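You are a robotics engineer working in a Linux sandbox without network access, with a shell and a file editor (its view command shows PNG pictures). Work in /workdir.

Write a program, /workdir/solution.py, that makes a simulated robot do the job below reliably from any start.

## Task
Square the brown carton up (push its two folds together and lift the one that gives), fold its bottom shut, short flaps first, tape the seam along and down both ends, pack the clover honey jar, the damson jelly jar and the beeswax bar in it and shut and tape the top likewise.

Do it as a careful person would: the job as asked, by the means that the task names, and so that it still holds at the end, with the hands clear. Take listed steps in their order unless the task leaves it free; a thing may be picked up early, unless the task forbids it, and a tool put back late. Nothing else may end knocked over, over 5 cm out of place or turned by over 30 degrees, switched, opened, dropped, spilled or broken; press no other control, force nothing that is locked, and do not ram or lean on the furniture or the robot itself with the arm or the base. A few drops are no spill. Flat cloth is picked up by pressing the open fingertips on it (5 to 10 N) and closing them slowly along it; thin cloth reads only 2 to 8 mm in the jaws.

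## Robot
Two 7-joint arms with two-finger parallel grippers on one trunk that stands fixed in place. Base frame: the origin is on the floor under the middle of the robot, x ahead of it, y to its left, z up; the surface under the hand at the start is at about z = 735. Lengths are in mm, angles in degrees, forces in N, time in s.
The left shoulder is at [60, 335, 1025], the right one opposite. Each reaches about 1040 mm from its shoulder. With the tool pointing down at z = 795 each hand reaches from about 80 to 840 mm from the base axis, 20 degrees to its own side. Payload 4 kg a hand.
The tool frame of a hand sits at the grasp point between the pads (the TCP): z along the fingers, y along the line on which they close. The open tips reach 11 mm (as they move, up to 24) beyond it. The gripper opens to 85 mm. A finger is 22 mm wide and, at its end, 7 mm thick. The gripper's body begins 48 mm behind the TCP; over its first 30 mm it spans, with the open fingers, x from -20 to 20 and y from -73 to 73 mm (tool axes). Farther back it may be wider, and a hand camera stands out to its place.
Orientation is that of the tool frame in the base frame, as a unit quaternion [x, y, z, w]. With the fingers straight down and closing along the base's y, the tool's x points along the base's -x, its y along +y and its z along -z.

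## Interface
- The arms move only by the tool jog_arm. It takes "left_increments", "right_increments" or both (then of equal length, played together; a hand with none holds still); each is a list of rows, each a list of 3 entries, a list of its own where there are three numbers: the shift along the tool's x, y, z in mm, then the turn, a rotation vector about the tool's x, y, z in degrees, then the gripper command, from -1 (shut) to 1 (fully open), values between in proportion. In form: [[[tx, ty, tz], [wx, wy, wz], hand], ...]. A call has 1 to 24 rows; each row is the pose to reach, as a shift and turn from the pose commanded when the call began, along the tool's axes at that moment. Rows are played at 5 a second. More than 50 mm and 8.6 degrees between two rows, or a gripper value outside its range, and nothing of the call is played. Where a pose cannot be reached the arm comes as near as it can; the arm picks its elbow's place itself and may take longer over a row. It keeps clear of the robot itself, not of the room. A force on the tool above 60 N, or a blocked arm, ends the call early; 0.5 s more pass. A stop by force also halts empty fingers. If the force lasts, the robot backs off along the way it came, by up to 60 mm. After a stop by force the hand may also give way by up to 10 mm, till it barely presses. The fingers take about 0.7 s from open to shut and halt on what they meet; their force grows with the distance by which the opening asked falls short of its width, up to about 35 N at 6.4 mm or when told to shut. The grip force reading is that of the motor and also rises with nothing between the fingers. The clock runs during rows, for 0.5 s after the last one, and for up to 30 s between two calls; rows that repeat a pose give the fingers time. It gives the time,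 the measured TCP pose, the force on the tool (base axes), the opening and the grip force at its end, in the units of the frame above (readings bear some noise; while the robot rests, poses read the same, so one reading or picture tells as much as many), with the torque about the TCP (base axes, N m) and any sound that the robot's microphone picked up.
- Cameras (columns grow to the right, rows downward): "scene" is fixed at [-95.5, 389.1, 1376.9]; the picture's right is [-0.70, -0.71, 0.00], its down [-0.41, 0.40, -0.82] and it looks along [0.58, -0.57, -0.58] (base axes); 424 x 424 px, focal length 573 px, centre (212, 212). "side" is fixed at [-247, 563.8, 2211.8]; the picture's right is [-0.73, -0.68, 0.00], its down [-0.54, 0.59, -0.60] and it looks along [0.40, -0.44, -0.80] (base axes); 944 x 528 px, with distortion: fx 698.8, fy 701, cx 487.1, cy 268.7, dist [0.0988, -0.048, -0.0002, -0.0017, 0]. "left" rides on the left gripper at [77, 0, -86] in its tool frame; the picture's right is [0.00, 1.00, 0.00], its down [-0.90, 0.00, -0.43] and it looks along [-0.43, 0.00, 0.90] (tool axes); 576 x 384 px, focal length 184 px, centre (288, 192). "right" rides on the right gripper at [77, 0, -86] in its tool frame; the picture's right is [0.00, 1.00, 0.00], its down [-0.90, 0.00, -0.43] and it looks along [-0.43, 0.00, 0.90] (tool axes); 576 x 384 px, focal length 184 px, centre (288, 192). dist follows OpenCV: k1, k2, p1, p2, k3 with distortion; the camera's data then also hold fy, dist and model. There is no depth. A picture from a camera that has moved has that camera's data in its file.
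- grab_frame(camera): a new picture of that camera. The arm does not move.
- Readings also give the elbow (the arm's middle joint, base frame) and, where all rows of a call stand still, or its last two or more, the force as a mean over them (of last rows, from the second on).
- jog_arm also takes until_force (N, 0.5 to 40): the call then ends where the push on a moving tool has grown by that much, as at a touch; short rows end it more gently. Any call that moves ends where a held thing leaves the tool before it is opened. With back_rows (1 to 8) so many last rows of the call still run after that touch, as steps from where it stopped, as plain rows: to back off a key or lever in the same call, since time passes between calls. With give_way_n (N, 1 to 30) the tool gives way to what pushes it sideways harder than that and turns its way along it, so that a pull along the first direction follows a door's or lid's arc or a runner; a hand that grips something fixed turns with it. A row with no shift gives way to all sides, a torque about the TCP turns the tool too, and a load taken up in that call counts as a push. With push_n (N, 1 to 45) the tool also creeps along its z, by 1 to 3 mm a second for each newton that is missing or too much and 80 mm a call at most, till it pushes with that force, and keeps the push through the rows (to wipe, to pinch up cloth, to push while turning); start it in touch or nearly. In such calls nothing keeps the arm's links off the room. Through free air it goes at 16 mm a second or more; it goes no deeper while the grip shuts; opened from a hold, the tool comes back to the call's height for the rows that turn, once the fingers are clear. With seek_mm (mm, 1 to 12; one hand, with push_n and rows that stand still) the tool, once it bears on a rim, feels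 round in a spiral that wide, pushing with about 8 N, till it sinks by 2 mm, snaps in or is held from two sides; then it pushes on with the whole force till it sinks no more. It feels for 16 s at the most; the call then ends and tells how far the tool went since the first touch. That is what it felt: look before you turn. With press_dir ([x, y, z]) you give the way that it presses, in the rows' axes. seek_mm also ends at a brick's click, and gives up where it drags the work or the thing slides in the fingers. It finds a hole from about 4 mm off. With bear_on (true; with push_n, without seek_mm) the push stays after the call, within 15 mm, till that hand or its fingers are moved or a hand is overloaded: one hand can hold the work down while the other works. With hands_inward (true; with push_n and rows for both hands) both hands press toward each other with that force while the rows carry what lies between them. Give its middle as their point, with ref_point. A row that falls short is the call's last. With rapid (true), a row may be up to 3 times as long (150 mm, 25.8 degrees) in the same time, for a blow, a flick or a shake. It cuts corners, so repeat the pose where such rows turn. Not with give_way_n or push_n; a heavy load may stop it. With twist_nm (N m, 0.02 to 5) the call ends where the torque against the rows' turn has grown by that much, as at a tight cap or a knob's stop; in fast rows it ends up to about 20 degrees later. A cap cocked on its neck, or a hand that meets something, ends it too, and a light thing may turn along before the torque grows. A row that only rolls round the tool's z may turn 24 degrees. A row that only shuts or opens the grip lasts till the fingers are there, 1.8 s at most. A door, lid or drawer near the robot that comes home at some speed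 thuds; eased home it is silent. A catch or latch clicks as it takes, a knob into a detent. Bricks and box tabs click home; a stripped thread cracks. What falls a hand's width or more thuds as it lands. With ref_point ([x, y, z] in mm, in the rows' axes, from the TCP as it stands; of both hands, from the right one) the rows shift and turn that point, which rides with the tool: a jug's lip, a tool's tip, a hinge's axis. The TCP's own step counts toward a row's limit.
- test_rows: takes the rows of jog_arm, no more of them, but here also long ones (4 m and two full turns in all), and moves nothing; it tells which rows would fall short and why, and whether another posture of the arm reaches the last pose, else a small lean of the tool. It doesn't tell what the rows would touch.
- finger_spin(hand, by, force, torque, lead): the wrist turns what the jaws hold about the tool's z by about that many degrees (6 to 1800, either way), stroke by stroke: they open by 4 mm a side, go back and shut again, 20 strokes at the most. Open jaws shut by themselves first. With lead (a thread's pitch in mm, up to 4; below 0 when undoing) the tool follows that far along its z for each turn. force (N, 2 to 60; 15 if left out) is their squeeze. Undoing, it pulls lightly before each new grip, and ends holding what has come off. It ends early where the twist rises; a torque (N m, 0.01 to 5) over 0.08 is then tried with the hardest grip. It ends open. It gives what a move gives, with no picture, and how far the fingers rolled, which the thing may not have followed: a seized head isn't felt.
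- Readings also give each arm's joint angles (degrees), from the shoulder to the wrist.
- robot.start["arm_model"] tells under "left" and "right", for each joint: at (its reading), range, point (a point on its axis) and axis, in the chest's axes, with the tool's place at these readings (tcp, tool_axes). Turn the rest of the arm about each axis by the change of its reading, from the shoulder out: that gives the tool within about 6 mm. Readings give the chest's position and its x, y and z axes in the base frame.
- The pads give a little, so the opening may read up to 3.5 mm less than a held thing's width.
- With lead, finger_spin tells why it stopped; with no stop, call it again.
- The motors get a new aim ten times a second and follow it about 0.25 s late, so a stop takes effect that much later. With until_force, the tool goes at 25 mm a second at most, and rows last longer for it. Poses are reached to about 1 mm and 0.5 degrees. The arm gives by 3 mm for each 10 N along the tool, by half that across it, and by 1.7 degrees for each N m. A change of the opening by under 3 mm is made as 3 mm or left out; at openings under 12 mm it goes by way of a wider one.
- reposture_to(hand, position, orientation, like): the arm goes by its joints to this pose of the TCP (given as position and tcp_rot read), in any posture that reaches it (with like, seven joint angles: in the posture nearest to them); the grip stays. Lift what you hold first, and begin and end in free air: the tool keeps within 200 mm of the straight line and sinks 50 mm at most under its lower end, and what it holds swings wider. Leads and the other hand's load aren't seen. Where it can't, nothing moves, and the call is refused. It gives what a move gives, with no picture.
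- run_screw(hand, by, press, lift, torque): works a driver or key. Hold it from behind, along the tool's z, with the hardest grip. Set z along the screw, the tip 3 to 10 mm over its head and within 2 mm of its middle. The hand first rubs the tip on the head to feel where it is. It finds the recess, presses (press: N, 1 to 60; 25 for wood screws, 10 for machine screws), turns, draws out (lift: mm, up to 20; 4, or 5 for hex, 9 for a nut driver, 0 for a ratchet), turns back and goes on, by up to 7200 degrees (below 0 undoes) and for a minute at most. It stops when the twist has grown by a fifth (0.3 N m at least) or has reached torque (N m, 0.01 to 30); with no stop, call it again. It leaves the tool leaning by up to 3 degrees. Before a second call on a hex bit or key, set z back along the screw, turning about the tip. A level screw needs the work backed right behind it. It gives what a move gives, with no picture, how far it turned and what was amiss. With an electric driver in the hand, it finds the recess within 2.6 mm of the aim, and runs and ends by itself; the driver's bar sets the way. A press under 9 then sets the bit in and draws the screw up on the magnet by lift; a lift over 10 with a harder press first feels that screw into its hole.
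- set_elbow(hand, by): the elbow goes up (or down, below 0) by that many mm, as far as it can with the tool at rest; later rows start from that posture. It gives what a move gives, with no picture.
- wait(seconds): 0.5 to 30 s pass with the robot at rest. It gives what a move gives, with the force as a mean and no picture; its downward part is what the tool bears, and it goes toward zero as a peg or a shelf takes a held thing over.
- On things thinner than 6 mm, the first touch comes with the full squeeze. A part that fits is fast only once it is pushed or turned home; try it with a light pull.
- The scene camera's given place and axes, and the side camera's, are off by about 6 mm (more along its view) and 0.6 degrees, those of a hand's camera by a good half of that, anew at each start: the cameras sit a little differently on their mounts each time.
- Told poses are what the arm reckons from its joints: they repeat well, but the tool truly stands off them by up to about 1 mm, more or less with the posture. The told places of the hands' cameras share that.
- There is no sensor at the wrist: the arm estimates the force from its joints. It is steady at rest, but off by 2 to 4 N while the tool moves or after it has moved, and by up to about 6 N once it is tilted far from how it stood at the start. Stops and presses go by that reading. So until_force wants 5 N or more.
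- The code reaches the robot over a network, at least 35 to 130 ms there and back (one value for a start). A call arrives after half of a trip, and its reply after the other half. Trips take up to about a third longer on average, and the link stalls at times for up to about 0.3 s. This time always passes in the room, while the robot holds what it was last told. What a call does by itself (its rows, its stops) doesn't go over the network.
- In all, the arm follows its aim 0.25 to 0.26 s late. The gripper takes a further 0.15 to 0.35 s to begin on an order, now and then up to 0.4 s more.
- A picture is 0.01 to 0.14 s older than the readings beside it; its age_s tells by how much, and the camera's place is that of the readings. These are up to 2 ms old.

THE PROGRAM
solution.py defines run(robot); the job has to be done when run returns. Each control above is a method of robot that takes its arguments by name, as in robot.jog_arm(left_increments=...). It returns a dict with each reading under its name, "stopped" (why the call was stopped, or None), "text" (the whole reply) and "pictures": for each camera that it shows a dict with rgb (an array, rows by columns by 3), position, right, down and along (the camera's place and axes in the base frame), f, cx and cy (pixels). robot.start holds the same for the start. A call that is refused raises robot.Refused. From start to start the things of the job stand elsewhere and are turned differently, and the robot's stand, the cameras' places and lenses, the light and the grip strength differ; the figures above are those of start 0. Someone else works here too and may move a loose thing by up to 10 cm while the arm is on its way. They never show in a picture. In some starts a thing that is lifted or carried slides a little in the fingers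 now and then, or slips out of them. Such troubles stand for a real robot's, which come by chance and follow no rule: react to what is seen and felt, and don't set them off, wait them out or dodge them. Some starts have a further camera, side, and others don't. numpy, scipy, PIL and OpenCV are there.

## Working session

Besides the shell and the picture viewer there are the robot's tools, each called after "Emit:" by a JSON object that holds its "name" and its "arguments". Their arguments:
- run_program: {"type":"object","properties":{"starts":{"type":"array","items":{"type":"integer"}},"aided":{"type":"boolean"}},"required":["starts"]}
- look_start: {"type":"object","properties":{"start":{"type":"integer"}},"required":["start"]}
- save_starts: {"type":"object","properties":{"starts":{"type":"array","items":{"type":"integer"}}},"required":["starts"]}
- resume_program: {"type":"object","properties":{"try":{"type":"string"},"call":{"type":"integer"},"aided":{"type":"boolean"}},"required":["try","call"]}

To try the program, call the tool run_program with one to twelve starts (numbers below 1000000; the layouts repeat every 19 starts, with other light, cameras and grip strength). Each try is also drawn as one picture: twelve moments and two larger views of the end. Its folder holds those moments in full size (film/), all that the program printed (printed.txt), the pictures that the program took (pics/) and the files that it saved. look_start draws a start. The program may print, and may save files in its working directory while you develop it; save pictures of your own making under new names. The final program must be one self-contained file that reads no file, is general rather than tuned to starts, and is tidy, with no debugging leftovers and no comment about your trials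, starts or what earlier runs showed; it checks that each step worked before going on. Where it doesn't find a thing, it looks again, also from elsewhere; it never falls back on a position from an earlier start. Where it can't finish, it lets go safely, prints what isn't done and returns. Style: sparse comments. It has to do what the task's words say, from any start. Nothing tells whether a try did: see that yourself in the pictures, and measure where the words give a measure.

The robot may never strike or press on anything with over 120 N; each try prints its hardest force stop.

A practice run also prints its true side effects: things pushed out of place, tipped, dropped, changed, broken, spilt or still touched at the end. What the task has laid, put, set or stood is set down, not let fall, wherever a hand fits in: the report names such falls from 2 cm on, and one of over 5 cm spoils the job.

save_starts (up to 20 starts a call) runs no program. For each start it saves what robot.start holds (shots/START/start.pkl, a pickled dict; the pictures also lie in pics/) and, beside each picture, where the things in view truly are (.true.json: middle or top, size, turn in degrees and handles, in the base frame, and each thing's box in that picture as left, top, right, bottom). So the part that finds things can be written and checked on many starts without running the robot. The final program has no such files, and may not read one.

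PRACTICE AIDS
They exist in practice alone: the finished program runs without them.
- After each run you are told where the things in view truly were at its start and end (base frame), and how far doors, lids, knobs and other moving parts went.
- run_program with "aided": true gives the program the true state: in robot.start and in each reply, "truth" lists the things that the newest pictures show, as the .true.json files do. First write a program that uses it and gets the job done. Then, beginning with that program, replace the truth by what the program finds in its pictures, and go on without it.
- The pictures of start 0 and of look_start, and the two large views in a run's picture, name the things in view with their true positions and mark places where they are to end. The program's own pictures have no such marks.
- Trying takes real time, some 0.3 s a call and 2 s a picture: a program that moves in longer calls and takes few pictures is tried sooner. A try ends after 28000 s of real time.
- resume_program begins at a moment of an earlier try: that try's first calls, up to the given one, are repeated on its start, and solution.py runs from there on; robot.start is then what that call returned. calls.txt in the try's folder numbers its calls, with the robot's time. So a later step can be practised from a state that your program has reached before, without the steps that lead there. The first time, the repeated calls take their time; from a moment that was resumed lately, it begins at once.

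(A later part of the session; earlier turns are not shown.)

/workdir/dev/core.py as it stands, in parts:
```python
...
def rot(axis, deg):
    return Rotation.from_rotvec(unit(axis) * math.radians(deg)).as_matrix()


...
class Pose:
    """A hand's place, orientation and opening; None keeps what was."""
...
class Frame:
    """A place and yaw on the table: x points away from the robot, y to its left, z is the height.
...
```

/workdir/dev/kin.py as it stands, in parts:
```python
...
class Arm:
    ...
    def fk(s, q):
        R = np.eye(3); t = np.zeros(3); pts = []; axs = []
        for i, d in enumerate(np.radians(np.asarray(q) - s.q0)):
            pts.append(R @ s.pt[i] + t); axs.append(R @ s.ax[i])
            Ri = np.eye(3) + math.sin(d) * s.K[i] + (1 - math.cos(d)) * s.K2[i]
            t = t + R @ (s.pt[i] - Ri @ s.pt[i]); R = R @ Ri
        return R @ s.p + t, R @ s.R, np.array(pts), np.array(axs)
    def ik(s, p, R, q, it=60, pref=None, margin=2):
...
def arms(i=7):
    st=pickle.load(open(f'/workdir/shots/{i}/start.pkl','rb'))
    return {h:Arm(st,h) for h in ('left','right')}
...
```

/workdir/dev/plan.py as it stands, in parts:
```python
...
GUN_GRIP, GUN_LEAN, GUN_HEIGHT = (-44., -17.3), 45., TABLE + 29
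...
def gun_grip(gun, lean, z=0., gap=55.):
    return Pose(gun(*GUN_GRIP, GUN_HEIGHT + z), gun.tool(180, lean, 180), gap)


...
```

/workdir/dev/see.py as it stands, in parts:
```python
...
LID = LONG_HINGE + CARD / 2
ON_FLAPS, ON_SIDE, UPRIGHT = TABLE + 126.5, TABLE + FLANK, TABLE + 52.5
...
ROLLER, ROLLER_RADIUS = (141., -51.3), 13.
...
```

```bash
cd /workdir/runs; ls 053_start9 053_start9/film | head -40 | tr '\n' ' '; echo; grep -A4 -E "NOTE|^\[trouble" 053_start9/log.txt | cut -c1-200 | head -40; awk '/STEP tape the top/,0' 053_start14/log.txt | grep -A2 -E "^\[(back|set|odd|parked)" | cut -c1-160 | head -24
```

```text
053_start9: calls.txt d001_left.pkl d001_left.png d002_right.pkl d002_right.png d003_left.pkl d003_left.png d004_right.pkl d004_right.png d005_left.pkl d005_left.png d006_right.pkl d006_right.png d007_left.pkl d007_left.png d008_left.pkl d008_left.png d009_left.pkl d009_left.png d010_left.pkl d010_left.png d011_left.pkl d011_left.png d012_left.pkl d012_left.png d013_left.pkl d013_left.png d014_left.pkl d014_left.png d015_left.pkl d015_left.png d016_right.pkl d016_right.png d017_right.pkl d017_right.png d018_right.pkl d018_right.png d019_right.pkl d019_right.png 
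   NOTE ['right hand out of reach, approached as far as the arm can: row 10 (row 10: joint 6, 7 at its end (1 is at the shoulder); short by 4.0 mm and 4.0 degrees)']
[odd] t=6.2 n=3
   r [ 472.7 -454.3 1058.6] lag [-0.3  0.3  0.3] F [ 0.  -1.8  1.4] T [ 0.3 -0.1  0.1] 85.3 26 60 119 86 -59 117 -175
   NOTE ['right hand out of reach, approached as far as the arm can: row 1 (row 1: joint 6, 7 at its end (1 is at the shoulder); short by 19.0 mm and 0.0 degrees)']
[parked] t=22.2 n=6
   l [ 469.9  130.1 1064.8] lag [-0.1  0.1 -0.2] F [-1.3 -0.1  0.7] T [ 0.1 -0.2 -0.1] 85.3 9 22 -26 78 10 82 56
   r [ 470. -470. 1065.] lag [0. 0. 0.] F [ 0.6 -1.6  1.7] T [0.4 0.  0.1] 85.3 -54 26 -55 81 21 84 90
   ST1 bbf=0 btf=0 fbf=0 ftf=0 lbf=0 ltf=0 lw=2 | brown [388, -251, 737] -56 0 | clover [478, -10, 768] 118 0 | damson [334, -8, 768] 57 0 | beeswax [634, 48, 747] -162 0 | red [471, -614, 764] -11 0
--
   NOTE ["right hand out of reach, approached as far as the arm can: row 8 (row 8: the arm would meet the robot's body; short by 10.0 mm and 3.0 degrees)"]
[trouble] t=936.0 n=415
   l [ 498.3 -155.3  865.8] lag [ 1.   0.4 10.3] F [-2.8  4.5 14.7] T [ 0.1  0.  -0.1] 0.0 8 66 -61 69 24 53 61
   r [346.4  22.  990.6] lag [0. 0. 0.] F [-1.5  1.6  0.2] T [ 0.4  0.5 -0. ] 22.0 -81 -33 -158 109 59 63 104
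   ST60 bbf=90 btf=90 fbf=90 ftf=90 lbf=90 ltf=90 lw=88 rtf=90 | box [ 445.5 -205.   787. ] 23.4 | brown [515, -171, 787] -67 90 | clover [416, -137, 775] 126 0 | damson [474, -273, 775] 65 0 | beeswa
Traceback (most recent call last):
--
   NOTE ['right hand out of reach, approached as far as the arm can: row 14 (row 14: joint 4 at its end (1 is at the shoulder); short by 7.0 mm and 2.0 degrees)']
[trouble] t=950.6 n=422
   l [ 470.1  129.9 1064.8] lag [ 0.1 -0.1 -0.2] F [-0.1 -0.4 -0.8] T [ 0.2  0.1 -0.2] 85.3 -7 30 -56 77 24 86 43
   r [ 372.4 -208.1 1021.5] lag [0. 0. 0.] F [-0.7  0.7 -1.7] T [0.  0.2 0.1] 22.0 -47 7 -116 145 81 59 27
   ST61 bbf=90 btf=90 fbf=90 ftf=90 lbf=90 ltf=90 lw=88 rtf=90 | box [ 445.5 -205.   787. ] 23.4 | brown [515, -172, 787] -67 90 | clover [416, -137, 775] 126 0 | damson [474, -273, 775] 65 0 | beeswa
Traceback (most recent call last):
--
[trouble] t=984.5 n=446
   l [ 522.8  129.9 1064.7] lag [-0.2 -0.1 -0.3] F [-0.8 -1.1  1.3] T [ 0.2 -0.1 -0.1] 85.3 20 27 -6 67 2 86 -25
   r [ 522.5 -380.7 1064.4] lag [-0.5 -0.7 -0.6] F [ 0.7 -1.5  1.7] T [ 0.2 -0.   0.1] 85.3 -26 25 -31 75 12 84 -4
   ST69 bbf=90 btf=90 fbf=90 ftf=90 ltf=90 lw=88 rtf=90 | box [ 445.5 -205.   787. ] 23.4 | brown [515, -172, 787] -67 90 | clover [416, -137, 775] 126 0 | damson [474, -273, 775] 65 0 | beeswax [444,
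Traceback (most recent call last):
--
[trouble] t=1012.7 n=467
   l [ 522.6  130.2 1064.3] lag [-0.4  0.2 -0.7] F [-1.6 -1.5  0. ] T [ 0.2 -0.2 -0.2] 85.3 20 27 -5 67 2 86 -25
   r [ 522.8 -379.9 1065. ] lag [-0.2  0.1  0. ] F [ 1.2 -2.4  2.9] T [0.5 0.1 0.2] 85.3 -25 24 -30 75 12 83 -4
   ST77 bbf=90 btf=90 fbf=90 ftf=90 ltf=90 lw=88 rtf=90 | box [ 445.5 -205.   787. ] 23.4 | brown [515, -172, 787] -67 90 | clover [416, -137, 775] 126 0 | damson [474, -273, 775] 65 0 | beeswax [444,
Traceback (most recent call last):
--
[trouble] t=1040.4 n=488
   l [ 523.5  130.2 1065. ] lag [0.5 0.2 0. ] F [-0.9 -0.2 -0.8] T [-0.  -0.1 -0.1] 85.3 20 27 -4 67 2 86 -24
   r [ 522.9 -379.8 1065.1] lag [-0.1  0.2  0.1] F [ 0.4 -1.7  2. ] T [0.2 0.  0.1] 85.3 -24 24 -28 75 11 84 -3
   ST85 bbf=90 btf=90 fbf=90 ftf=90 ltf=90 lw=88 rtf=90 | box [ 445.5 -205.   787. ] 23.4 | brown [515, -172, 787] -67 90 | clover [416, -137, 775] 126 0 | damson [474, -273, 775] 65 0 | beeswax [444,
Traceback (most recent call last):
[back roller [   0.3 -192.3   79.2]] t=872.7 n=398
   r [ 547.1 -441.1 1095.1] lag [ 1.  -0.9 -0.4] F [-0.1 -1.4 -1.6] T [ 0.1 -0.1  0.3] 22.8 93 -61 67 102 50 58 175
[set] t=887.0 n=401
   r [ 348.1 -635.9  765.8] lag [ 0.  -0.5  2.8] F [-0.7 -1.   5.9] T [ 0.2 -0.5  0.5] 22.8 61 -70 126 126 30 7 68
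[odd] t=900.1 n=406
   r [ 470.  -469.9 1065.5] lag [0.  0.1 0.5] F [ 1.1 -1.4  0.7] T [ 0.1 -0.2  0. ] 85.2 113 -34 101 84 33 89 79
[parked] t=910.3 n=409
   l [ 470.2  129.8 1065. ] lag [ 0.2 -0.2  0. ] F [-3.1  1.   1.1] T [-0.2 -0.4 -0.1] 85.2 9 22 -25 77 9 83 56
   r [ 469.9 -470.3 1064.4] lag [-0.1 -0.3 -0.6] F [ 0.9 -1.1  0.8] T [ 0.1 -0.1  0.1] 85.2 -54 25 -54 82 21 84 90
--
[parked] t=921.1 n=417
   l [ 469.8  130.5 1065.4] lag [-0.2  0.5  0.4] F [-2.2 -0.4  1. ] T [-0.1 -0.4  0. ] 85.2 9 22 -26 78 9 82 56
   r [ 469.7 -470.6 1064.4] lag [-0.3 -0.6 -0.6] F [1.7 0.4 2.3] T [-0.2  0.2 -0. ] 85.2 -48 22 -42 82 14 82 96
--
[parked] t=928.2 n=422
   l [ 469.7  130.1 1065.2] lag [-0.3  0.1  0.2] F [-1.7  0.   1.6] T [-0.1 -0.2 -0. ] 85.2 9 22 -26 78 10 82 56
   r [ 469.8 -470.5 1064.8] lag [-0.2 -0.5 -0.2] F [3.  0.2 1.5] T [ 0.   0.3 -0.1] 85.2 -47 22 -42 82 14 82 95
--
[parked] t=929.0 n=423
   l [ 469.7  130.1 1065.2] lag [-0.3  0.1  0.2] F [-1.6  0.   1.6] T [-0.1 -0.2 -0. ] 85.2 9 22 -26 78 10 82 56
   r [ 469.7 -469.9 1064.5] lag [-0.3  0.1 -0.5] F [3.  0.4 1.6] T [-0.   0.3 -0.1] 85.2 -47 22 -42 82 14 82 95
```

```bash
cd /workdir/dev; cat core.py see.py plan.py > /tmp/lib.py; cat > w2.py <<'EOF'
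import sys; sys.path.insert(0,'/tmp')
from lib import *
from kin import arms
np.set_printoptions(precision=0, suppress=True, linewidth=200)
A=arms()['right']
g=Frame(420,-650,15); pose=gun_grip(g,45); gun_axes=pose.R.T@g.R; rp=(g(*ROLLER,GUN_HEIGHT)-pose.p)@pose.R
def path(box,height):
    top=height+LID
    def gun(y,z,pitch):
        R = box.R @ rot(X, pitch) @ np.column_stack([-Z, -Y, -X]) @ gun_axes.T
        return Pose(box(0, y, top + z) - R @ rp, R, 0.)
    return gun
def follow(q,gun,a,b,n=12,pref=None,gain=0):
    for k in np.linspace(0,1,n+1)[1:]:
        P=gun(*(np.array(a)+(np.array(b)-np.array(a))*k))
        q,e=A.ik(P.p,P.R,q)
    return q,e
def swivel(q,P,dz):
    z0=A.fk(q)[2][3][2]
    for _ in range(400):
        p,R,pts,axs=A.fk(q)
        J=np.vstack([np.cross(axs,p-pts).T/300,axs.T]); n=np.linalg.svd(J)[2][-1]
        s=np.sign(A.fk(q+n*.5)[2][3][2]-pts[3][2])*np.sign(dz)
        q2,e=A.ik(P.p,P.R,q+s*n*1.0)
        if e>1 or (q2<A.lim[:,0]+3).any() or (q2>A.lim[:,1]-3).any(): break
        q=q2
        if abs(A.fk(q)[2][3][2]-z0)>=abs(dz): break
    return q
if __name__=='__main__':
  W=[('upA',(-120,-12,33)),('',(-120,14,33)),('',(-100,7,6)),('half',(-25,7,-6)),('mid',(40,7,-12)),('endtop',(105,7,-20)),('',(131,6,-28)),('',(131,0,-52)),('wallB',(120,-56,-52)),('',(120,-56,-40)),('',(160,-56,-35)),('',(170,40,-25)),('b1',(100,80,0)),('b2',(0,80,3)),('b3',(-100,80,7)),('back',(-190,80,10))]
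  for x,height,q in ((445,UPRIGHT,(-80,89,-111,103,61,63,168)),(445,ON_FLAPS,(-72,85,-120,92,57,73,168)),(411,UPRIGHT,(-84,90,-112,106,59,64,168))):
    gun=path(Frame(x,-205,24),height); q=np.array(q,float)
    for (_,a),(t,b) in zip(W,W[1:]):
        q,e=follow(q,gun,a,b)
        if t: print(t,q,round(e),A.fk(q)[2][3])
    print()
EOF
python w2.py
```

```text
half [ -69.   42. -117.  134.   84.   50.  114.] 0 [ 146. -591. 1343.]
mid [ -55.   23. -113.  134.   83.   49.   99.] 0 [ 140. -470. 1413.]
endtop [ -47.  -10. -101.  128.   59.   31.  108.] 0 [  -5. -280. 1438.]
wallB [ -62.  -53. -128.  111.   40.   42.  115.] 0 [-114.  -40. 1276.]
b1 [ -55.   37. -128.  124.   72.   64.  107.] 0 [ 192. -545. 1362.]
b2 [ -65.   55. -131.  122.   73.   68.  124.] 0 [ 190. -645. 1272.]
b3 [ -71.   69. -130.  113.   71.   73.  145.] 0 [ 173. -704. 1181.]
back [ -73.   76. -129.   99.   70.   79.  162.] 0 [ 167. -724. 1128.]

half [ -72.   42. -128.  123.   70.   60.  128.] 0 [ 134. -600. 1339.]
mid [ -65.   26. -129.  124.   69.   58.  116.] 0 [ 122. -502. 1404.]
endtop [ -59.    6. -126.  119.   61.   55.  113.] 0 [  67. -371. 1444.]
wallB [ -64.  -40. -134.  109.   48.   54.  117.] 0 [ -73.  -92. 1345.]
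b1 [ -63.   34. -135.  112.   60.   67.  121.] 0 [ 151. -540. 1378.]
b2 [ -68.   49. -135.  110.   63.   71.  134.] 0 [ 161. -627. 1306.]
b3 [ -71.   61. -133.  101.   64.   77.  150.] 0 [ 162. -682. 1231.]
back [ -72.   68. -132.   89.   64.   83.  165.] 0 [ 168. -704. 1185.]

half [ -76.   39. -124.  138.   81.   47.  113.] 0 [ 108. -585. 1356.]
mid [ -68.   19. -127.  137.   78.   46.   98.] 0 [  96. -461. 1423.]
endtop [ -62.   -2. -130.  130.   66.   45.   96.] 0 [  37. -321. 1445.]
wallB [ -65.  -47. -142.  111.   49.   53.  104.] 0 [ -84.  -56. 1310.]
b1 [ -65.   33. -136.  127.   66.   59.  107.] 0 [ 140. -540. 1381.]
b2 [ -72.   51. -135.  126.   68.   65.  123.] 0 [ 147. -645. 1290.]
b3 [ -76.   67. -132.  117.   68.   71.  144.] 0 [ 136. -709. 1192.]
back [ -77.   76. -130.  103.   67.   78.  161.] 0 [ 133. -730. 1133.]
```

```bash
cd /workdir/dev; cat > w3.py <<'EOF'
from w2 import *
W=[('upA',(-120,-12,33)),('',(-120,14,33)),('',(-100,7,6)),('half',(-25,7,-6)),('mid',(40,7,-12)),('endtop',(105,7,-20)),('',(131,6,-28)),('',(131,0,-52)),('wallB',(120,-56,-52)),('',(120,-56,-40)),('',(160,-56,-35)),('up',(170,40,-25)),('b1',(100,80,0)),('b2',(0,80,3)),('b3',(-100,80,7)),('back',(-190,80,10))]
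for sw in ({'half':-100},{'mid':-100},{'mid':-140},{'mid':-140,'b1':100}):
 print('=====',sw)
 for x,height,q in ((445,UPRIGHT,(-80,89,-111,103,61,63,168)),(411,ON_FLAPS,(-78,85,-120,98,55,72,166))):
    gun=path(Frame(x,-205,24),height); q=np.array(q,float)
    for (_,a),(t,b) in zip(W,W[1:]):
        q,e=follow(q,gun,a,b)
        if t in sw: q=swivel(q,gun(*b),sw[t])
        if t: print(t,q,round(e),A.fk(q)[2][3],end=' | ' if t not in ('endtop','b1','back') else '\n')
    print()
EOF
python w3.py
```

```text
===== {'half': -100}
half [ -52.   59. -126.  134.   88.   79.  110.] 0 [ 269. -623. 1243.] | mid [ -35.   43. -117.  134.   87.   80.   93.] 0 [ 286. -503. 1334.] | endtop [ -3.  30. -95. 128.  82.  82.  84.] 0 [ 265. -354. 1391.]
wallB [ 54.  57. -54. 111.  84. 110.  79.] 0 [ 271.  -53. 1261.] | up [ 22.  31. -82. 114.  77.  93.  87.] 0 [ 259. -261. 1389.] | b1 [ -39.   49. -132.  124.   78.   84.  100.] 0 [ 295. -538. 1305.]
b2 [ -52.   65. -139.  122.   79.   88.  118.] 0 [ 282. -637. 1208.] | b3 [ -60.   78. -141.  113.   80.   91.  139.] 0 [ 251. -694. 1116.] | back [ -63.   85. -142.   99.   80.   94.  157.] 0 [ 232. -712. 1068.]

half [ -48.   58. -143.  126.   77.   95.  112.] 0 [ 287. -606. 1248.] | mid [ -36.   42. -134.  126.   75.   92.  100.] 0 [ 277. -508. 1339.] | endtop [ -15.   23. -111.  120.   70.   85.   96.] 0 [ 211. -386. 1414.]
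wallB [ 57.  46. -56. 108.  76. 112.  85.] 0 [ 231.  -82. 1319.] | up [ 20.  19. -83. 105.  67.  92.  99.] 0 [ 188. -294. 1424.] | b1 [ -38.   45. -143.  114.   71.   95.  104.] 0 [ 282. -524. 1326.]
b2 [ -48.   60. -151.  113.   73.  100.  118.] 0 [ 291. -610. 1238.] | b3 [ -55.   73. -154.  106.   76.  105.  136.] 0 [ 279. -667. 1152.] | back [ -58.   79. -156.   93.   80.  108.  153.] 0 [ 264. -689. 1106.]

===== {'mid': -100}
half [ -69.   42. -117.  134.   84.   50.  114.] 0 [ 146. -591. 1343.] | mid [ -31.   47. -119.  134.   87.   86.   93.] 0 [ 316. -499. 1313.] | endtop [ -2.  35. -98. 128.  83.  88.  83.] 0 [ 296. -350. 1373.]
wallB [ 53.  58. -57. 111.  85. 113.  78.] 0 [ 281.  -53. 1251.] | up [ 22.  34. -85. 114.  79.  97.  86.] 0 [ 279. -255. 1377.] | b1 [ -35.   52. -133.  124.   80.   90.   98.] 0 [ 321. -529. 1289.]
b2 [ -48.   67. -141.  122.   81.   93.  116.] 0 [ 306. -628. 1192.] | b3 [ -57.   80. -145.  113.   82.   96.  138.] 0 [ 273. -685. 1100.] | back [ -61.   86. -146.   99.   83.   99.  156.] 0 [ 252. -704. 1054.]

half [ -80.   40. -135.  126.   66.   58.  128.] 0 [  93. -597. 1349.] | mid [ -26.   48. -135.  126.   77.  103.   97.] 0 [ 331. -483. 1308.] | endtop [  -5.   33. -113.  120.   74.   99.   91.] 0 [ 282. -365. 1381.]
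wallB [ 57.  47. -57. 108.  76. 112.  85.] 0 [ 233.  -81. 1317.] | up [ 20.  20. -84. 105.  68.  93.  99.] 0 [ 194. -293. 1422.] | b1 [ -37.   45. -143.  114.   71.   96.  103.] 0 [ 287. -521. 1323.]
b2 [ -47.   60. -151.  113.   73.  101.  117.] 0 [ 296. -608. 1236.] | b3 [ -54.   73. -155.  106.   76.  106.  135.] 0 [ 283. -664. 1150.] | back [ -57.   80. -156.   93.   80.  109.  153.] 0 [ 268. -687. 1104.]

===== {'mid': -140}
half [ -69.   42. -117.  134.   84.   50.  114.] 0 [ 146. -591. 1343.] | mid [ -24.   55. -123.  135.   88.   98.   91.] 0 [ 364. -483. 1272.] | endtop [   2.   44. -104.  128.   85.  100.   81.] 0 [ 346. -335. 1334.]
wallB [ 53.  58. -57. 111.  86. 113.  78.] 0 [ 283.  -53. 1250.] | up [ 22.  35. -86. 114.  79.  98.  86.] 0 [ 282. -254. 1374.] | b1 [ -34.   52. -134.  124.   80.   91.   98.] 0 [ 324. -527. 1286.]
b2 [ -47.   68. -142.  122.   81.   94.  116.] 0 [ 310. -627. 1189.] | b3 [ -56.   80. -145.  113.   82.   97.  138.] 0 [ 277. -684. 1098.] | back [ -60.   87. -147.   99.   83.  100.  156.] 0 [ 255. -702. 1052.]

half [ -80.   40. -135.  126.   66.   58.  128.] 0 [  93. -597. 1349.] | mid [ -19.   53. -138.  126.   78.  113.   94.] 0 [ 371. -453. 1281.] | endtop [   1.   40. -116.  120.   77.  110.   87.] 0 [ 329. -338. 1348.]
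wallB [ 57.  47. -57. 108.  77. 112.  85.] 0 [ 233.  -81. 1317.] | up [ 20.  20. -84. 105.  68.  93.  99.] 0 [ 194. -292. 1422.] | b1 [ -37.   45. -143.  114.   71.   96.  103.] 0 [ 287. -521. 1323.]
b2 [ -47.   60. -151.  113.   73.  101.  117.] 0 [ 296. -608. 1235.] | b3 [ -54.   73. -155.  106.   76.  106.  135.] 0 [ 283. -664. 1150.] | back [ -57.   80. -156.   93.   80.  109.  153.] 0 [ 269. -687. 1104.]

===== {'mid': -140, 'b1': 100}
half [ -69.   42. -117.  134.   84.   50.  114.] 0 [ 146. -591. 1343.] | mid [ -24.   55. -123.  135.   88.   98.   91.] 0 [ 364. -483. 1272.] | endtop [   2.   44. -104.  128.   85.  100.   81.] 0 [ 346. -335. 1334.]
wallB [ 53.  58. -57. 111.  86. 113.  78.] 0 [ 283.  -53. 1250.] | up [ 22.  35. -86. 114.  79.  98.  86.] 0 [ 282. -254. 1374.] | b1 [ -65.   31. -129.  124.   67.   53.  112.] 0 [ 137. -531. 1387.]
b2 [ -72.   49. -127.  122.   68.   58.  129.] 0 [ 142. -632. 1306.] | b3 [ -76.   63. -125.  112.   66.   65.  149.] 0 [ 136. -697. 1217.] | back [ -77.   72. -123.   99.   64.   72.  166.] 0 [ 138. -721. 1161.]

half [ -80.   40. -135.  126.   66.   58.  128.] 0 [  93. -597. 1349.] | mid [ -19.   53. -138.  126.   78.  113.   94.] 0 [ 371. -453. 1281.] | endtop [   1.   40. -116.  120.   77.  110.   87.] 0 [ 329. -338. 1348.]
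wallB [ 57.  47. -57. 108.  77. 112.  85.] 0 [ 233.  -81. 1317.] | up [ 20.  20. -84. 105.  68.  93.  99.] 0 [ 194. -292. 1422.] | b1 [-136.   22. -171.  115.   16.   43.  161.] 0 [ -64. -426. 1415.]
b2 [-115.   29. -140.  113.   20.   44.  173.] 0 [ -39. -502. 1396.] | b3 [ -96.   44. -123.  105.   34.   55.  173.] 0 [  17. -614. 1333.] | back [ -84.   60. -123.   93.   48.   71.  173.] 0 [  82. -690. 1241.]
```

```bash
cd /workdir/dev; cat > w4.py <<'EOF'
from w2 import *
W=[('app',(-190,60,25)),('',(-150,0,33)),('A',(-120,-60,33)),('',(-120,14,33)),('',(-100,7,6)),('half',(-25,7,-6)),('mid',(40,7,-12)),('endtop',(105,7,-20)),('',(131,6,-28)),('',(131,0,-52)),('wallB',(120,-56,-52)),('',(120,-56,-40)),('',(160,-56,-35)),('up',(170,40,-25)),('b1',(100,80,0)),('b2',(0,80,3)),('b3',(-100,80,7)),('back',(-190,80,10))]
for like in ((-72,80,-126,92,64,78,168),(-68,83,-132,92,70,85,164),(-64,86,-138,92,76,92,160)):
 print('=====',like)
 for x,y,yaw in ((445,-205,24),(400,-205,24),(470,-190,19),(411,-225,31),(411,-185,19)):
  for height in (UPRIGHT,ON_FLAPS):
    gun=path(Frame(x,y,yaw),height); P=gun(*W[0][1]); q,e=A.ik(P.p,P.R,like,pref=np.array(like,float)); q0=q
    Q=[];E=[];el=[]
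    for (_,a),(t,b) in zip(W,W[1:]):
        for k in range(3):
            q,e=follow(q,gun,np.array(a)+(np.array(b)-a)*k/3,np.array(a)+(np.array(b)-a)*(k+1)/3,4); Q.append(q);E.append(e); el.append(A.fk(q)[2][3])
    Q=np.array(Q); print(x,y,yaw,height,q0,'min q2',Q[:,1].min().round(),'max q4,6,7',Q[:,[3,5,6]].max(0),'q3',Q[:,2].min().round(),'err',round(max(E)),'elbow min',np.min(el,0),'end',q)
EOF
python w4.py
```

```text
===== (-72, 80, -126, 92, 64, 78, 168)
445 -205 24 787.5 [ -74.   85. -125.   89.   63.   79.  170.] min q2 17.0 max q4,6,7 [135. 108. 169.] q3 -135.0 err 0 elbow min [ 140. -740.  949.] end [ -69.   80. -135.   99.   75.   86.  159.]
445 -205 24 861.5 [ -71.   77. -128.   81.   59.   84.  169.] min q2 -42.0 max q4,6,7 [124.  88. 168.] q3 -138.0 err 0 elbow min [ -95. -740. 1005.] end [ -68.   71. -136.   89.   68.   88.  162.]
400 -205 24 787.5 [ -79.   86. -127.   96.   61.   79.  167.] min q2 -50.0 max q4,6,7 [139.  90. 167.] q3 -141.0 err 0 elbow min [-120. -747.  940.] end [ -71.   82. -141.  105.   73.   90.  155.]
400 -205 24 861.5 [ -77.   78. -131.   87.   56.   84.  167.] min q2 -36.0 max q4,6,7 [128.  87. 165.] q3 -148.0 err 0 elbow min [ -53. -747.  999.] end [ -75.   70. -138.   94.   63.   87.  161.]
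470 -190 19 787.5 [ -75.   84. -124.   94.   66.   75.  162.] min q2 28.0 max q4,6,7 [131. 111. 161.] q3 -132.0 err 0 elbow min [ 134. -742.  958.] end [ -70.   77. -132.  102.   76.   82.  152.]
470 -190 19 861.5 [ -73.   76. -128.   86.   61.   80.  163.] min q2 12.0 max q4,6,7 [120. 110. 161.] q3 -133.0 err 0 elbow min [ 130. -742. 1016.] end [ -70.   68. -133.   92.   68.   83.  157.]
411 -225 31 787.5 [ -65.   92. -138.   83.   70.   95.  173.] min q2 12.0 max q4,6,7 [140. 106. 172.] q3 -150.0 err 0 elbow min [ 143. -723.  884.] end [ -59.   88. -150.   95.   80.  103.  164.]
411 -225 31 861.5 [ -64.   83. -139.   75.   65.   97.  173.] min q2 -34.0 max q4,6,7 [129. 101. 171.] q3 -149.0 err 0 elbow min [-100. -722.  950.] end [ -60.   78. -148.   85.   74.  101.  167.]
411 -185 19 787.5 [ -82.   84. -127.  103.   63.   75.  159.] min q2 -55.0 max q4,6,7 [137.  85. 158.] q3 -139.0 err 0 elbow min [-108. -749.  949.] end [ -74.   79. -138.  110.   73.   85.  147.]
411 -185 19 861.5 [ -80.   77. -131.   94.   57.   80.  159.] min q2 -43.0 max q4,6,7 [126.  84. 158.] q3 -141.0 err 0 elbow min [ -61. -749. 1010.] end [ -77.   68. -138.   99.   64.   84.  153.]
===== (-68, 83, -132, 92, 70, 85, 164)
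445 -205 24 787.5 [ -70.   89. -132.   89.   69.   85.  166.] min q2 26.0 max q4,6,7 [135. 111. 166.] q3 -141.0 err 0 elbow min [ 162. -733.  910.] end [ -65.   84. -141.   99.   79.   93.  157.]
445 -205 24 861.5 [ -68.   81. -135.   81.   65.   89.  166.] min q2 6.0 max q4,6,7 [124. 109. 164.] q3 -142.0 err 0 elbow min [  90. -731.  970.] end [ -64.   74. -142.   89.   73.   94.  160.]
400 -205 24 787.5 [ -75.   90. -134.   96.   66.   86.  164.] min q2 7.0 max q4,6,7 [139. 109. 163.] q3 -147.0 err 0 elbow min [ 104. -741.  900.] end [ -66.   86. -147.  105.   77.   98.  153.]
400 -205 24 861.5 [ -73.   82. -137.   87.   62.   90.  163.] min q2 -39.0 max q4,6,7 [128.  95. 161.] q3 -146.0 err 0 elbow min [ -88. -740.  962.] end [ -69.   74. -145.   94.   70.   95.  157.]
470 -190 19 787.5 [ -71.   88. -131.   94.   72.   82.  159.] min q2 34.0 max q4,6,7 [131. 115. 158.] q3 -138.0 err 0 elbow min [ 157. -735.  915.] end [ -65.   81. -138.  102.   81.   90.  150.]
470 -190 19 861.5 [ -69.   80. -134.   86.   67.   86.  159.] min q2 21.0 max q4,6,7 [120. 113. 158.] q3 -138.0 err 0 elbow min [ 172. -734.  977.] end [ -66.   72. -138.   92.   74.   90.  154.]
411 -225 31 787.5 [ -65.   92. -138.   83.   70.   95.  173.] min q2 12.0 max q4,6,7 [140. 106. 172.] q3 -150.0 err 0 elbow min [ 144. -723.  884.] end [ -59.   88. -150.   95.   80.  103.  164.]
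411 -225 31 861.5 [ -64.   83. -139.   75.   65.   97.  173.] min q2 -34.0 max q4,6,7 [129. 101. 171.] q3 -149.0 err 0 elbow min [-101. -722.  950.] end [ -60.   78. -148.   85.   74.  101.  167.]
411 -185 19 787.5 [ -78.   89. -134.  103.   68.   83.  155.] min q2 19.0 max q4,6,7 [137. 113. 154.] q3 -143.0 err 0 elbow min [ 113. -745.  903.] end [ -70.   82. -143.  110.   76.   92.  145.]
411 -185 19 861.5 [ -76.   81. -138.   94.   63.   86.  155.] min q2 -46.0 max q4,6,7 [126.  93. 153.] q3 -145.0 err 0 elbow min [ -94. -744.  970.] end [ -70.   72. -145.   99.   71.   93.  148.]
===== (-64, 86, -138, 92, 76, 92, 160)
445 -205 24 787.5 [ -66.   93. -139.   90.   74.   92.  164.] min q2 33.0 max q4,6,7 [135. 115. 163.] q3 -147.0 err 0 elbow min [ 186. -721.  877.] end [ -60.   87. -147.   99.   83.  100.  156.]
445 -205 24 861.5 [ -64.   84. -142.   81.   71.   95.  163.] min q2 19.0 max q4,6,7 [124. 112. 162.] q3 -146.0 err 0 elbow min [ 193. -719.  938.] end [ -61.   76. -146.   89.   77.   99.  158.]
400 -205 24 787.5 [ -71.   93. -141.   96.   71.   93.  161.] min q2 17.0 max q4,6,7 [139. 111. 160.] q3 -150.0 err 0 elbow min [ 155. -731.  866.] end [ -63.   87. -150.  105.   79.  102.  152.]
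400 -205 24 861.5 [ -69.   85. -144.   87.   67.   96.  160.] min q2 -43.0 max q4,6,7 [128. 104. 158.] q3 -152.0 err 0 elbow min [-121. -730.  930.] end [ -62.   78. -152.   95.   75.  104.  153.]
470 -190 19 787.5 [ -67.   92. -138.   94.   77.   89.  157.] min q2 34.0 max q4,6,7 [131. 115. 156.] q3 -139.0 err 0 elbow min [ 182. -724.  878.] end [ -65.   82. -139.  102.   81.   90.  150.]
470 -190 19 861.5 [ -65.   84. -141.   86.   73.   92.  156.] min q2 25.0 max q4,6,7 [121. 115. 155.] q3 -142.0 err 0 elbow min [ 201. -722.  942.] end [ -63.   73. -142.   92.   77.   94.  153.]
411 -225 31 787.5 [ -64.   93. -140.   83.   71.   96.  172.] min q2 15.0 max q4,6,7 [140. 107. 172.] q3 -151.0 err 0 elbow min [ 162. -720.  878.] end [ -58.   89. -151.   95.   81.  104.  164.]
411 -225 31 861.5 [ -62.   84. -143.   75.   68.  100.  172.] min q2 -36.0 max q4,6,7 [129. 106. 170.] q3 -152.0 err 0 elbow min [-119. -716.  936.] end [ -57.   79. -152.   85.   77.  106.  166.]
411 -185 19 787.5 [ -73.   93. -141.  103.   73.   90.  152.] min q2 25.0 max q4,6,7 [137. 115. 151.] q3 -148.0 err 0 elbow min [ 143. -735.  865.] end [ -66.   84. -148.  110.   79.   98.  143.]
411 -185 19 861.5 [ -71.   84. -144.   94.   68.   93.  151.] min q2 6.0 max q4,6,7 [126. 115. 150.] q3 -150.0 err 0 elbow min [ 101. -735.  934.] end [ -65.   75. -150.   99.   75.  100.  146.]
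```

```bash
cd /workdir/dev; cat > w5.py <<'EOF'
from w2 import *
W=[('app',(-190,60,25)),('',(-150,0,33)),('A',(-120,-60,33)),('',(-120,14,33)),('',(-100,7,6)),('half',(-25,7,-6)),('mid',(40,7,-12)),('endtop',(105,7,-20)),('',(131,6,-28)),('',(131,0,-52)),('wallB',(120,-56,-52)),('',(120,-56,-40)),('',(160,-56,-35)),('up',(170,40,-25)),('b1',(100,80,0)),('b2',(0,80,3)),('b3',(-100,80,7)),('back',(-190,80,10))]
like=(-76,76,-120,92,58,72,172)
for where in ({'mid':1320},{'mid':1320,'up':1370},{'half':1250},{'mid':1300,'up':1350}):
 print('=====',where)
 for x,y,yaw in ((445,-205,24),(400,-205,24),(470,-190,19),(411,-225,31),(411,-185,19)):
  for height in (UPRIGHT,ON_FLAPS):
    gun=path(Frame(x,y,yaw),height); P=gun(*W[0][1]); q,e=A.ik(P.p,P.R,like,pref=np.array(like,float)); q0=q
    Q=[];E=[];el=[];sw=[]
    for (_,a),(t,b) in zip(W,W[1:]):
        for k in range(3):
            q,e=follow(q,gun,np.array(a)+(np.array(b)-a)*k/3,np.array(a)+(np.array(b)-a)*(k+1)/3,4); Q.append(q);E.append(e); el.append(A.fk(q)[2][3])
        if t in where and el[-1][2]>where[t]:
            q=swivel(q,gun(*b),where[t]-el[-1][2]); sw.append(A.fk(q)[2][3][2]-el[-1][2])
    Q=np.array(Q); print(x,y,yaw,height,np.array(sw),'min q2',Q[:,1].min().round(),Q[:,1].argmin()//3,'max q4,6,7',Q[:,[3,5,6]].max(0),'q3',Q[:,2].min().round(),'err',round(max(E)),'elbow min',np.min(el,0),'end',q)
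EOF
python w5.py
```

```text
===== {'mid': 1320}
445 -205 24 787.5 [-85.] min q2 26.0 5 max q4,6,7 [135. 114. 172.] q3 -145.0 err 0 elbow min [ 125. -745.  985.] end [ -62.   86. -145.   99.   82.   98.  156.]
445 -205 24 861.5 [-90.] min q2 25.0 5 max q4,6,7 [124. 115. 172.] q3 -151.0 err 0 elbow min [ 104. -744. 1041.] end [ -57.   78. -151.   89.   81.  104.  157.]
400 -205 24 787.5 [-103.] min q2 20.0 5 max q4,6,7 [139. 115. 171.] q3 -157.0 err 0 elbow min [  83. -750.  984.] end [ -58.   89. -157.  105.   82.  109.  150.]
400 -205 24 861.5 [-93.] min q2 18.0 12 max q4,6,7 [128. 115. 170.] q3 -159.0 err 0 elbow min [  65. -750. 1037.] end [ -57.   80. -159.   95.   80.  111.  151.]
470 -190 19 787.5 [-94.] min q2 24.0 5 max q4,6,7 [131. 115. 166.] q3 -139.0 err 0 elbow min [ 117. -747. 1004.] end [ -65.   82. -139.  102.   81.   90.  150.]
470 -190 19 861.5 [-108.] min q2 18.0 5 max q4,6,7 [120. 115. 165.] q3 -142.0 err 0 elbow min [ 110. -745. 1058.] end [ -63.   74. -142.   92.   77.   94.  153.]
411 -225 31 787.5 [] min q2 12.0 7 max q4,6,7 [140. 106. 172.] q3 -150.0 err 0 elbow min [ 143. -723.  884.] end [ -59.   88. -150.   95.   80.  103.  164.]
411 -225 31 861.5 [-17.] min q2 -37.0 9 max q4,6,7 [129. 108. 171.] q3 -154.0 err 0 elbow min [-129. -722.  951.] end [ -56.   80. -154.   85.   79.  108.  165.]
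411 -185 19 787.5 [-120.] min q2 11.0 5 max q4,6,7 [137. 115. 163.] q3 -148.0 err 0 elbow min [  64. -751.  999.] end [ -66.   84. -148.  110.   79.   98.  143.]
411 -185 19 861.5 [-110.] min q2 9.0 13 max q4,6,7 [126. 115. 162.] q3 -150.0 err 0 elbow min [  64. -750. 1054.] end [ -65.   75. -150.   99.   75.  100.  146.]
===== {'mid': 1320, 'up': 1370}
445 -205 24 787.5 [-85. -12.] min q2 26.0 5 max q4,6,7 [135. 114. 172.] q3 -148.0 err 0 elbow min [ 125. -745.  985.] end [ -59.   87. -148.   99.   84.  101.  156.]
445 -205 24 861.5 [-90. -37.] min q2 25.0 5 max q4,6,7 [124. 115. 172.] q3 -160.0 err 0 elbow min [ 104. -744. 1041.] end [ -50.   81. -160.   89.   89.  115.  155.]
400 -205 24 787.5 [-103.  -23.] min q2 20.0 5 max q4,6,7 [139. 115. 171.] q3 -161.0 err 0 elbow min [  83. -750.  984.] end [ -54.   91. -161.  105.   85.  115.  149.]
400 -205 24 861.5 [-93. -54.] min q2 18.0 12 max q4,6,7 [128. 115. 170.] q3 -162.0 err 0 elbow min [  65. -750. 1037.] end [ -54.   81. -162.   95.   82.  115.  150.]
470 -190 19 787.5 [-94.] min q2 24.0 5 max q4,6,7 [131. 115. 166.] q3 -139.0 err 0 elbow min [ 117. -747. 1004.] end [ -65.   82. -139.  102.   81.   90.  150.]
470 -190 19 861.5 [-108.  -24.] min q2 18.0 5 max q4,6,7 [120. 115. 165.] q3 -150.0 err 0 elbow min [ 110. -745. 1058.] end [ -57.   77. -150.   92.   83.  103.  150.]
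411 -225 31 787.5 [-66.] min q2 12.0 7 max q4,6,7 [140. 115. 172.] q3 -161.0 err 0 elbow min [ 143. -723.  884.] end [ -51.   92. -161.   96.   88.  115.  162.]
411 -225 31 861.5 [-17. -72.] min q2 -37.0 9 max q4,6,7 [129. 115. 171.] q3 -162.0 err 0 elbow min [-129. -722.  951.] end [ -51.   82. -161.   85.   85.  115.  163.]
411 -185 19 787.5 [-120.  -10.] min q2 11.0 5 max q4,6,7 [137. 115. 163.] q3 -152.0 err 0 elbow min [  64. -751.  999.] end [ -62.   86. -152.  110.   81.  103.  142.]
411 -185 19 861.5 [-110.  -46.] min q2 16.0 5 max q4,6,7 [126. 115. 162.] q3 -161.0 err 0 elbow min [  64. -750. 1054.] end [ -54.   79. -161.  100.   83.  115.  142.]
===== {'half': 1250}
445 -205 24 787.5 [-81.] min q2 27.0 13 max q4,6,7 [135. 112. 172.] q3 -141.0 err 0 elbow min [ 125. -745.  985.] end [ -64.   84. -141.   99.   79.   93.  157.]
445 -205 24 861.5 [-99.] min q2 22.0 7 max q4,6,7 [124. 113. 172.] q3 -148.0 err 0 elbow min [ 117. -744. 1041.] end [ -59.   77. -148.   89.   79.  101.  158.]
400 -205 24 787.5 [-103.] min q2 19.0 13 max q4,6,7 [139. 112. 171.] q3 -151.0 err 0 elbow min [  83. -750.  984.] end [ -63.   87. -151.  105.   80.  103.  151.]
400 -205 24 861.5 [-105.] min q2 14.0 7 max q4,6,7 [128. 115. 170.] q3 -158.0 err 0 elbow min [  71. -750. 1037.] end [ -58.   80. -158.   95.   79.  110.  151.]
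470 -190 19 787.5 [-109.] min q2 34.0 13 max q4,6,7 [131. 115. 166.] q3 -139.0 err 0 elbow min [ 117. -747. 1004.] end [ -65.   82. -139.  102.   81.   90.  150.]
470 -190 19 861.5 [-126.] min q2 25.0 13 max q4,6,7 [121. 115. 165.] q3 -142.0 err 0 elbow min [ 124. -745. 1058.] end [ -63.   74. -142.   92.   77.   94.  153.]
411 -225 31 787.5 [] min q2 12.0 7 max q4,6,7 [140. 106. 172.] q3 -150.0 err 0 elbow min [ 143. -723.  884.] end [ -59.   88. -150.   95.   80.  103.  164.]
411 -225 31 861.5 [] min q2 -34.0 9 max q4,6,7 [129. 101. 171.] q3 -149.0 err 0 elbow min [-100. -722.  951.] end [ -60.   78. -148.   85.   74.  101.  167.]
411 -185 19 787.5 [-137.] min q2 25.0 13 max q4,6,7 [137. 115. 163.] q3 -148.0 err 0 elbow min [  64. -751.  999.] end [ -66.   84. -148.  110.   79.   98.  143.]
411 -185 19 861.5 [-135.] min q2 9.0 13 max q4,6,7 [126. 115. 162.] q3 -150.0 err 0 elbow min [  70. -750. 1054.] end [ -65.   75. -150.   99.   75.  100.  146.]
===== {'mid': 1300, 'up': 1350}
445 -205 24 787.5 [-108.  -26.] min q2 26.0 5 max q4,6,7 [135. 115. 172.] q3 -153.0 err 0 elbow min [ 125. -745.  985.] end [ -55.   89. -153.  100.   87.  107.  155.]
445 -205 24 861.5 [-111.  -53.] min q2 25.0 5 max q4,6,7 [124. 115. 172.] q3 -160.0 err 0 elbow min [ 104. -744. 1041.] end [ -50.   81. -160.   89.   89.  115.  155.]
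400 -205 24 787.5 [-123.  -44.] min q2 20.0 5 max q4,6,7 [139. 115. 171.] q3 -161.0 err 0 elbow min [  83. -750.  984.] end [ -54.   91. -161.  105.   85.  115.  149.]
400 -205 24 861.5 [-113.  -54.] min q2 18.0 12 max q4,6,7 [128. 115. 170.] q3 -162.0 err 0 elbow min [  65. -750. 1037.] end [ -54.   81. -162.   95.   82.  115.  150.]
470 -190 19 787.5 [-113.   -8.] min q2 24.0 5 max q4,6,7 [131. 115. 166.] q3 -141.0 err 0 elbow min [ 117. -747. 1004.] end [ -63.   83. -141.  102.   83.   93.  150.]
470 -190 19 861.5 [-127.  -44.] min q2 18.0 5 max q4,6,7 [120. 115. 165.] q3 -155.0 err 0 elbow min [ 110. -745. 1058.] end [ -53.   79. -155.   92.   88.  109.  150.]
411 -225 31 787.5 [-12. -81.] min q2 17.0 12 max q4,6,7 [140. 115. 172.] q3 -161.0 err 0 elbow min [ 175. -723.  884.] end [ -51.   92. -161.   96.   88.  115.  162.]
411 -225 31 861.5 [-36. -80.] min q2 -71.0 16 max q4,6,7 [129.  96. 173.] q3 -141.0 err 0 elbow min [-159. -722.  951.] end [107. -71.  45.  87.  60.  88. 173.]
411 -185 19 787.5 [-140.  -31.] min q2 11.0 5 max q4,6,7 [137. 115. 163.] q3 -158.0 err 0 elbow min [  64. -751.  999.] end [ -57.   88. -158.  110.   84.  111.  140.]
411 -185 19 861.5 [-130.  -49.] min q2 16.0 5 max q4,6,7 [126. 115. 162.] q3 -161.0 err 0 elbow min [  64. -750. 1054.] end [ -54.   79. -161.  100.   83.  115.  142.]
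```

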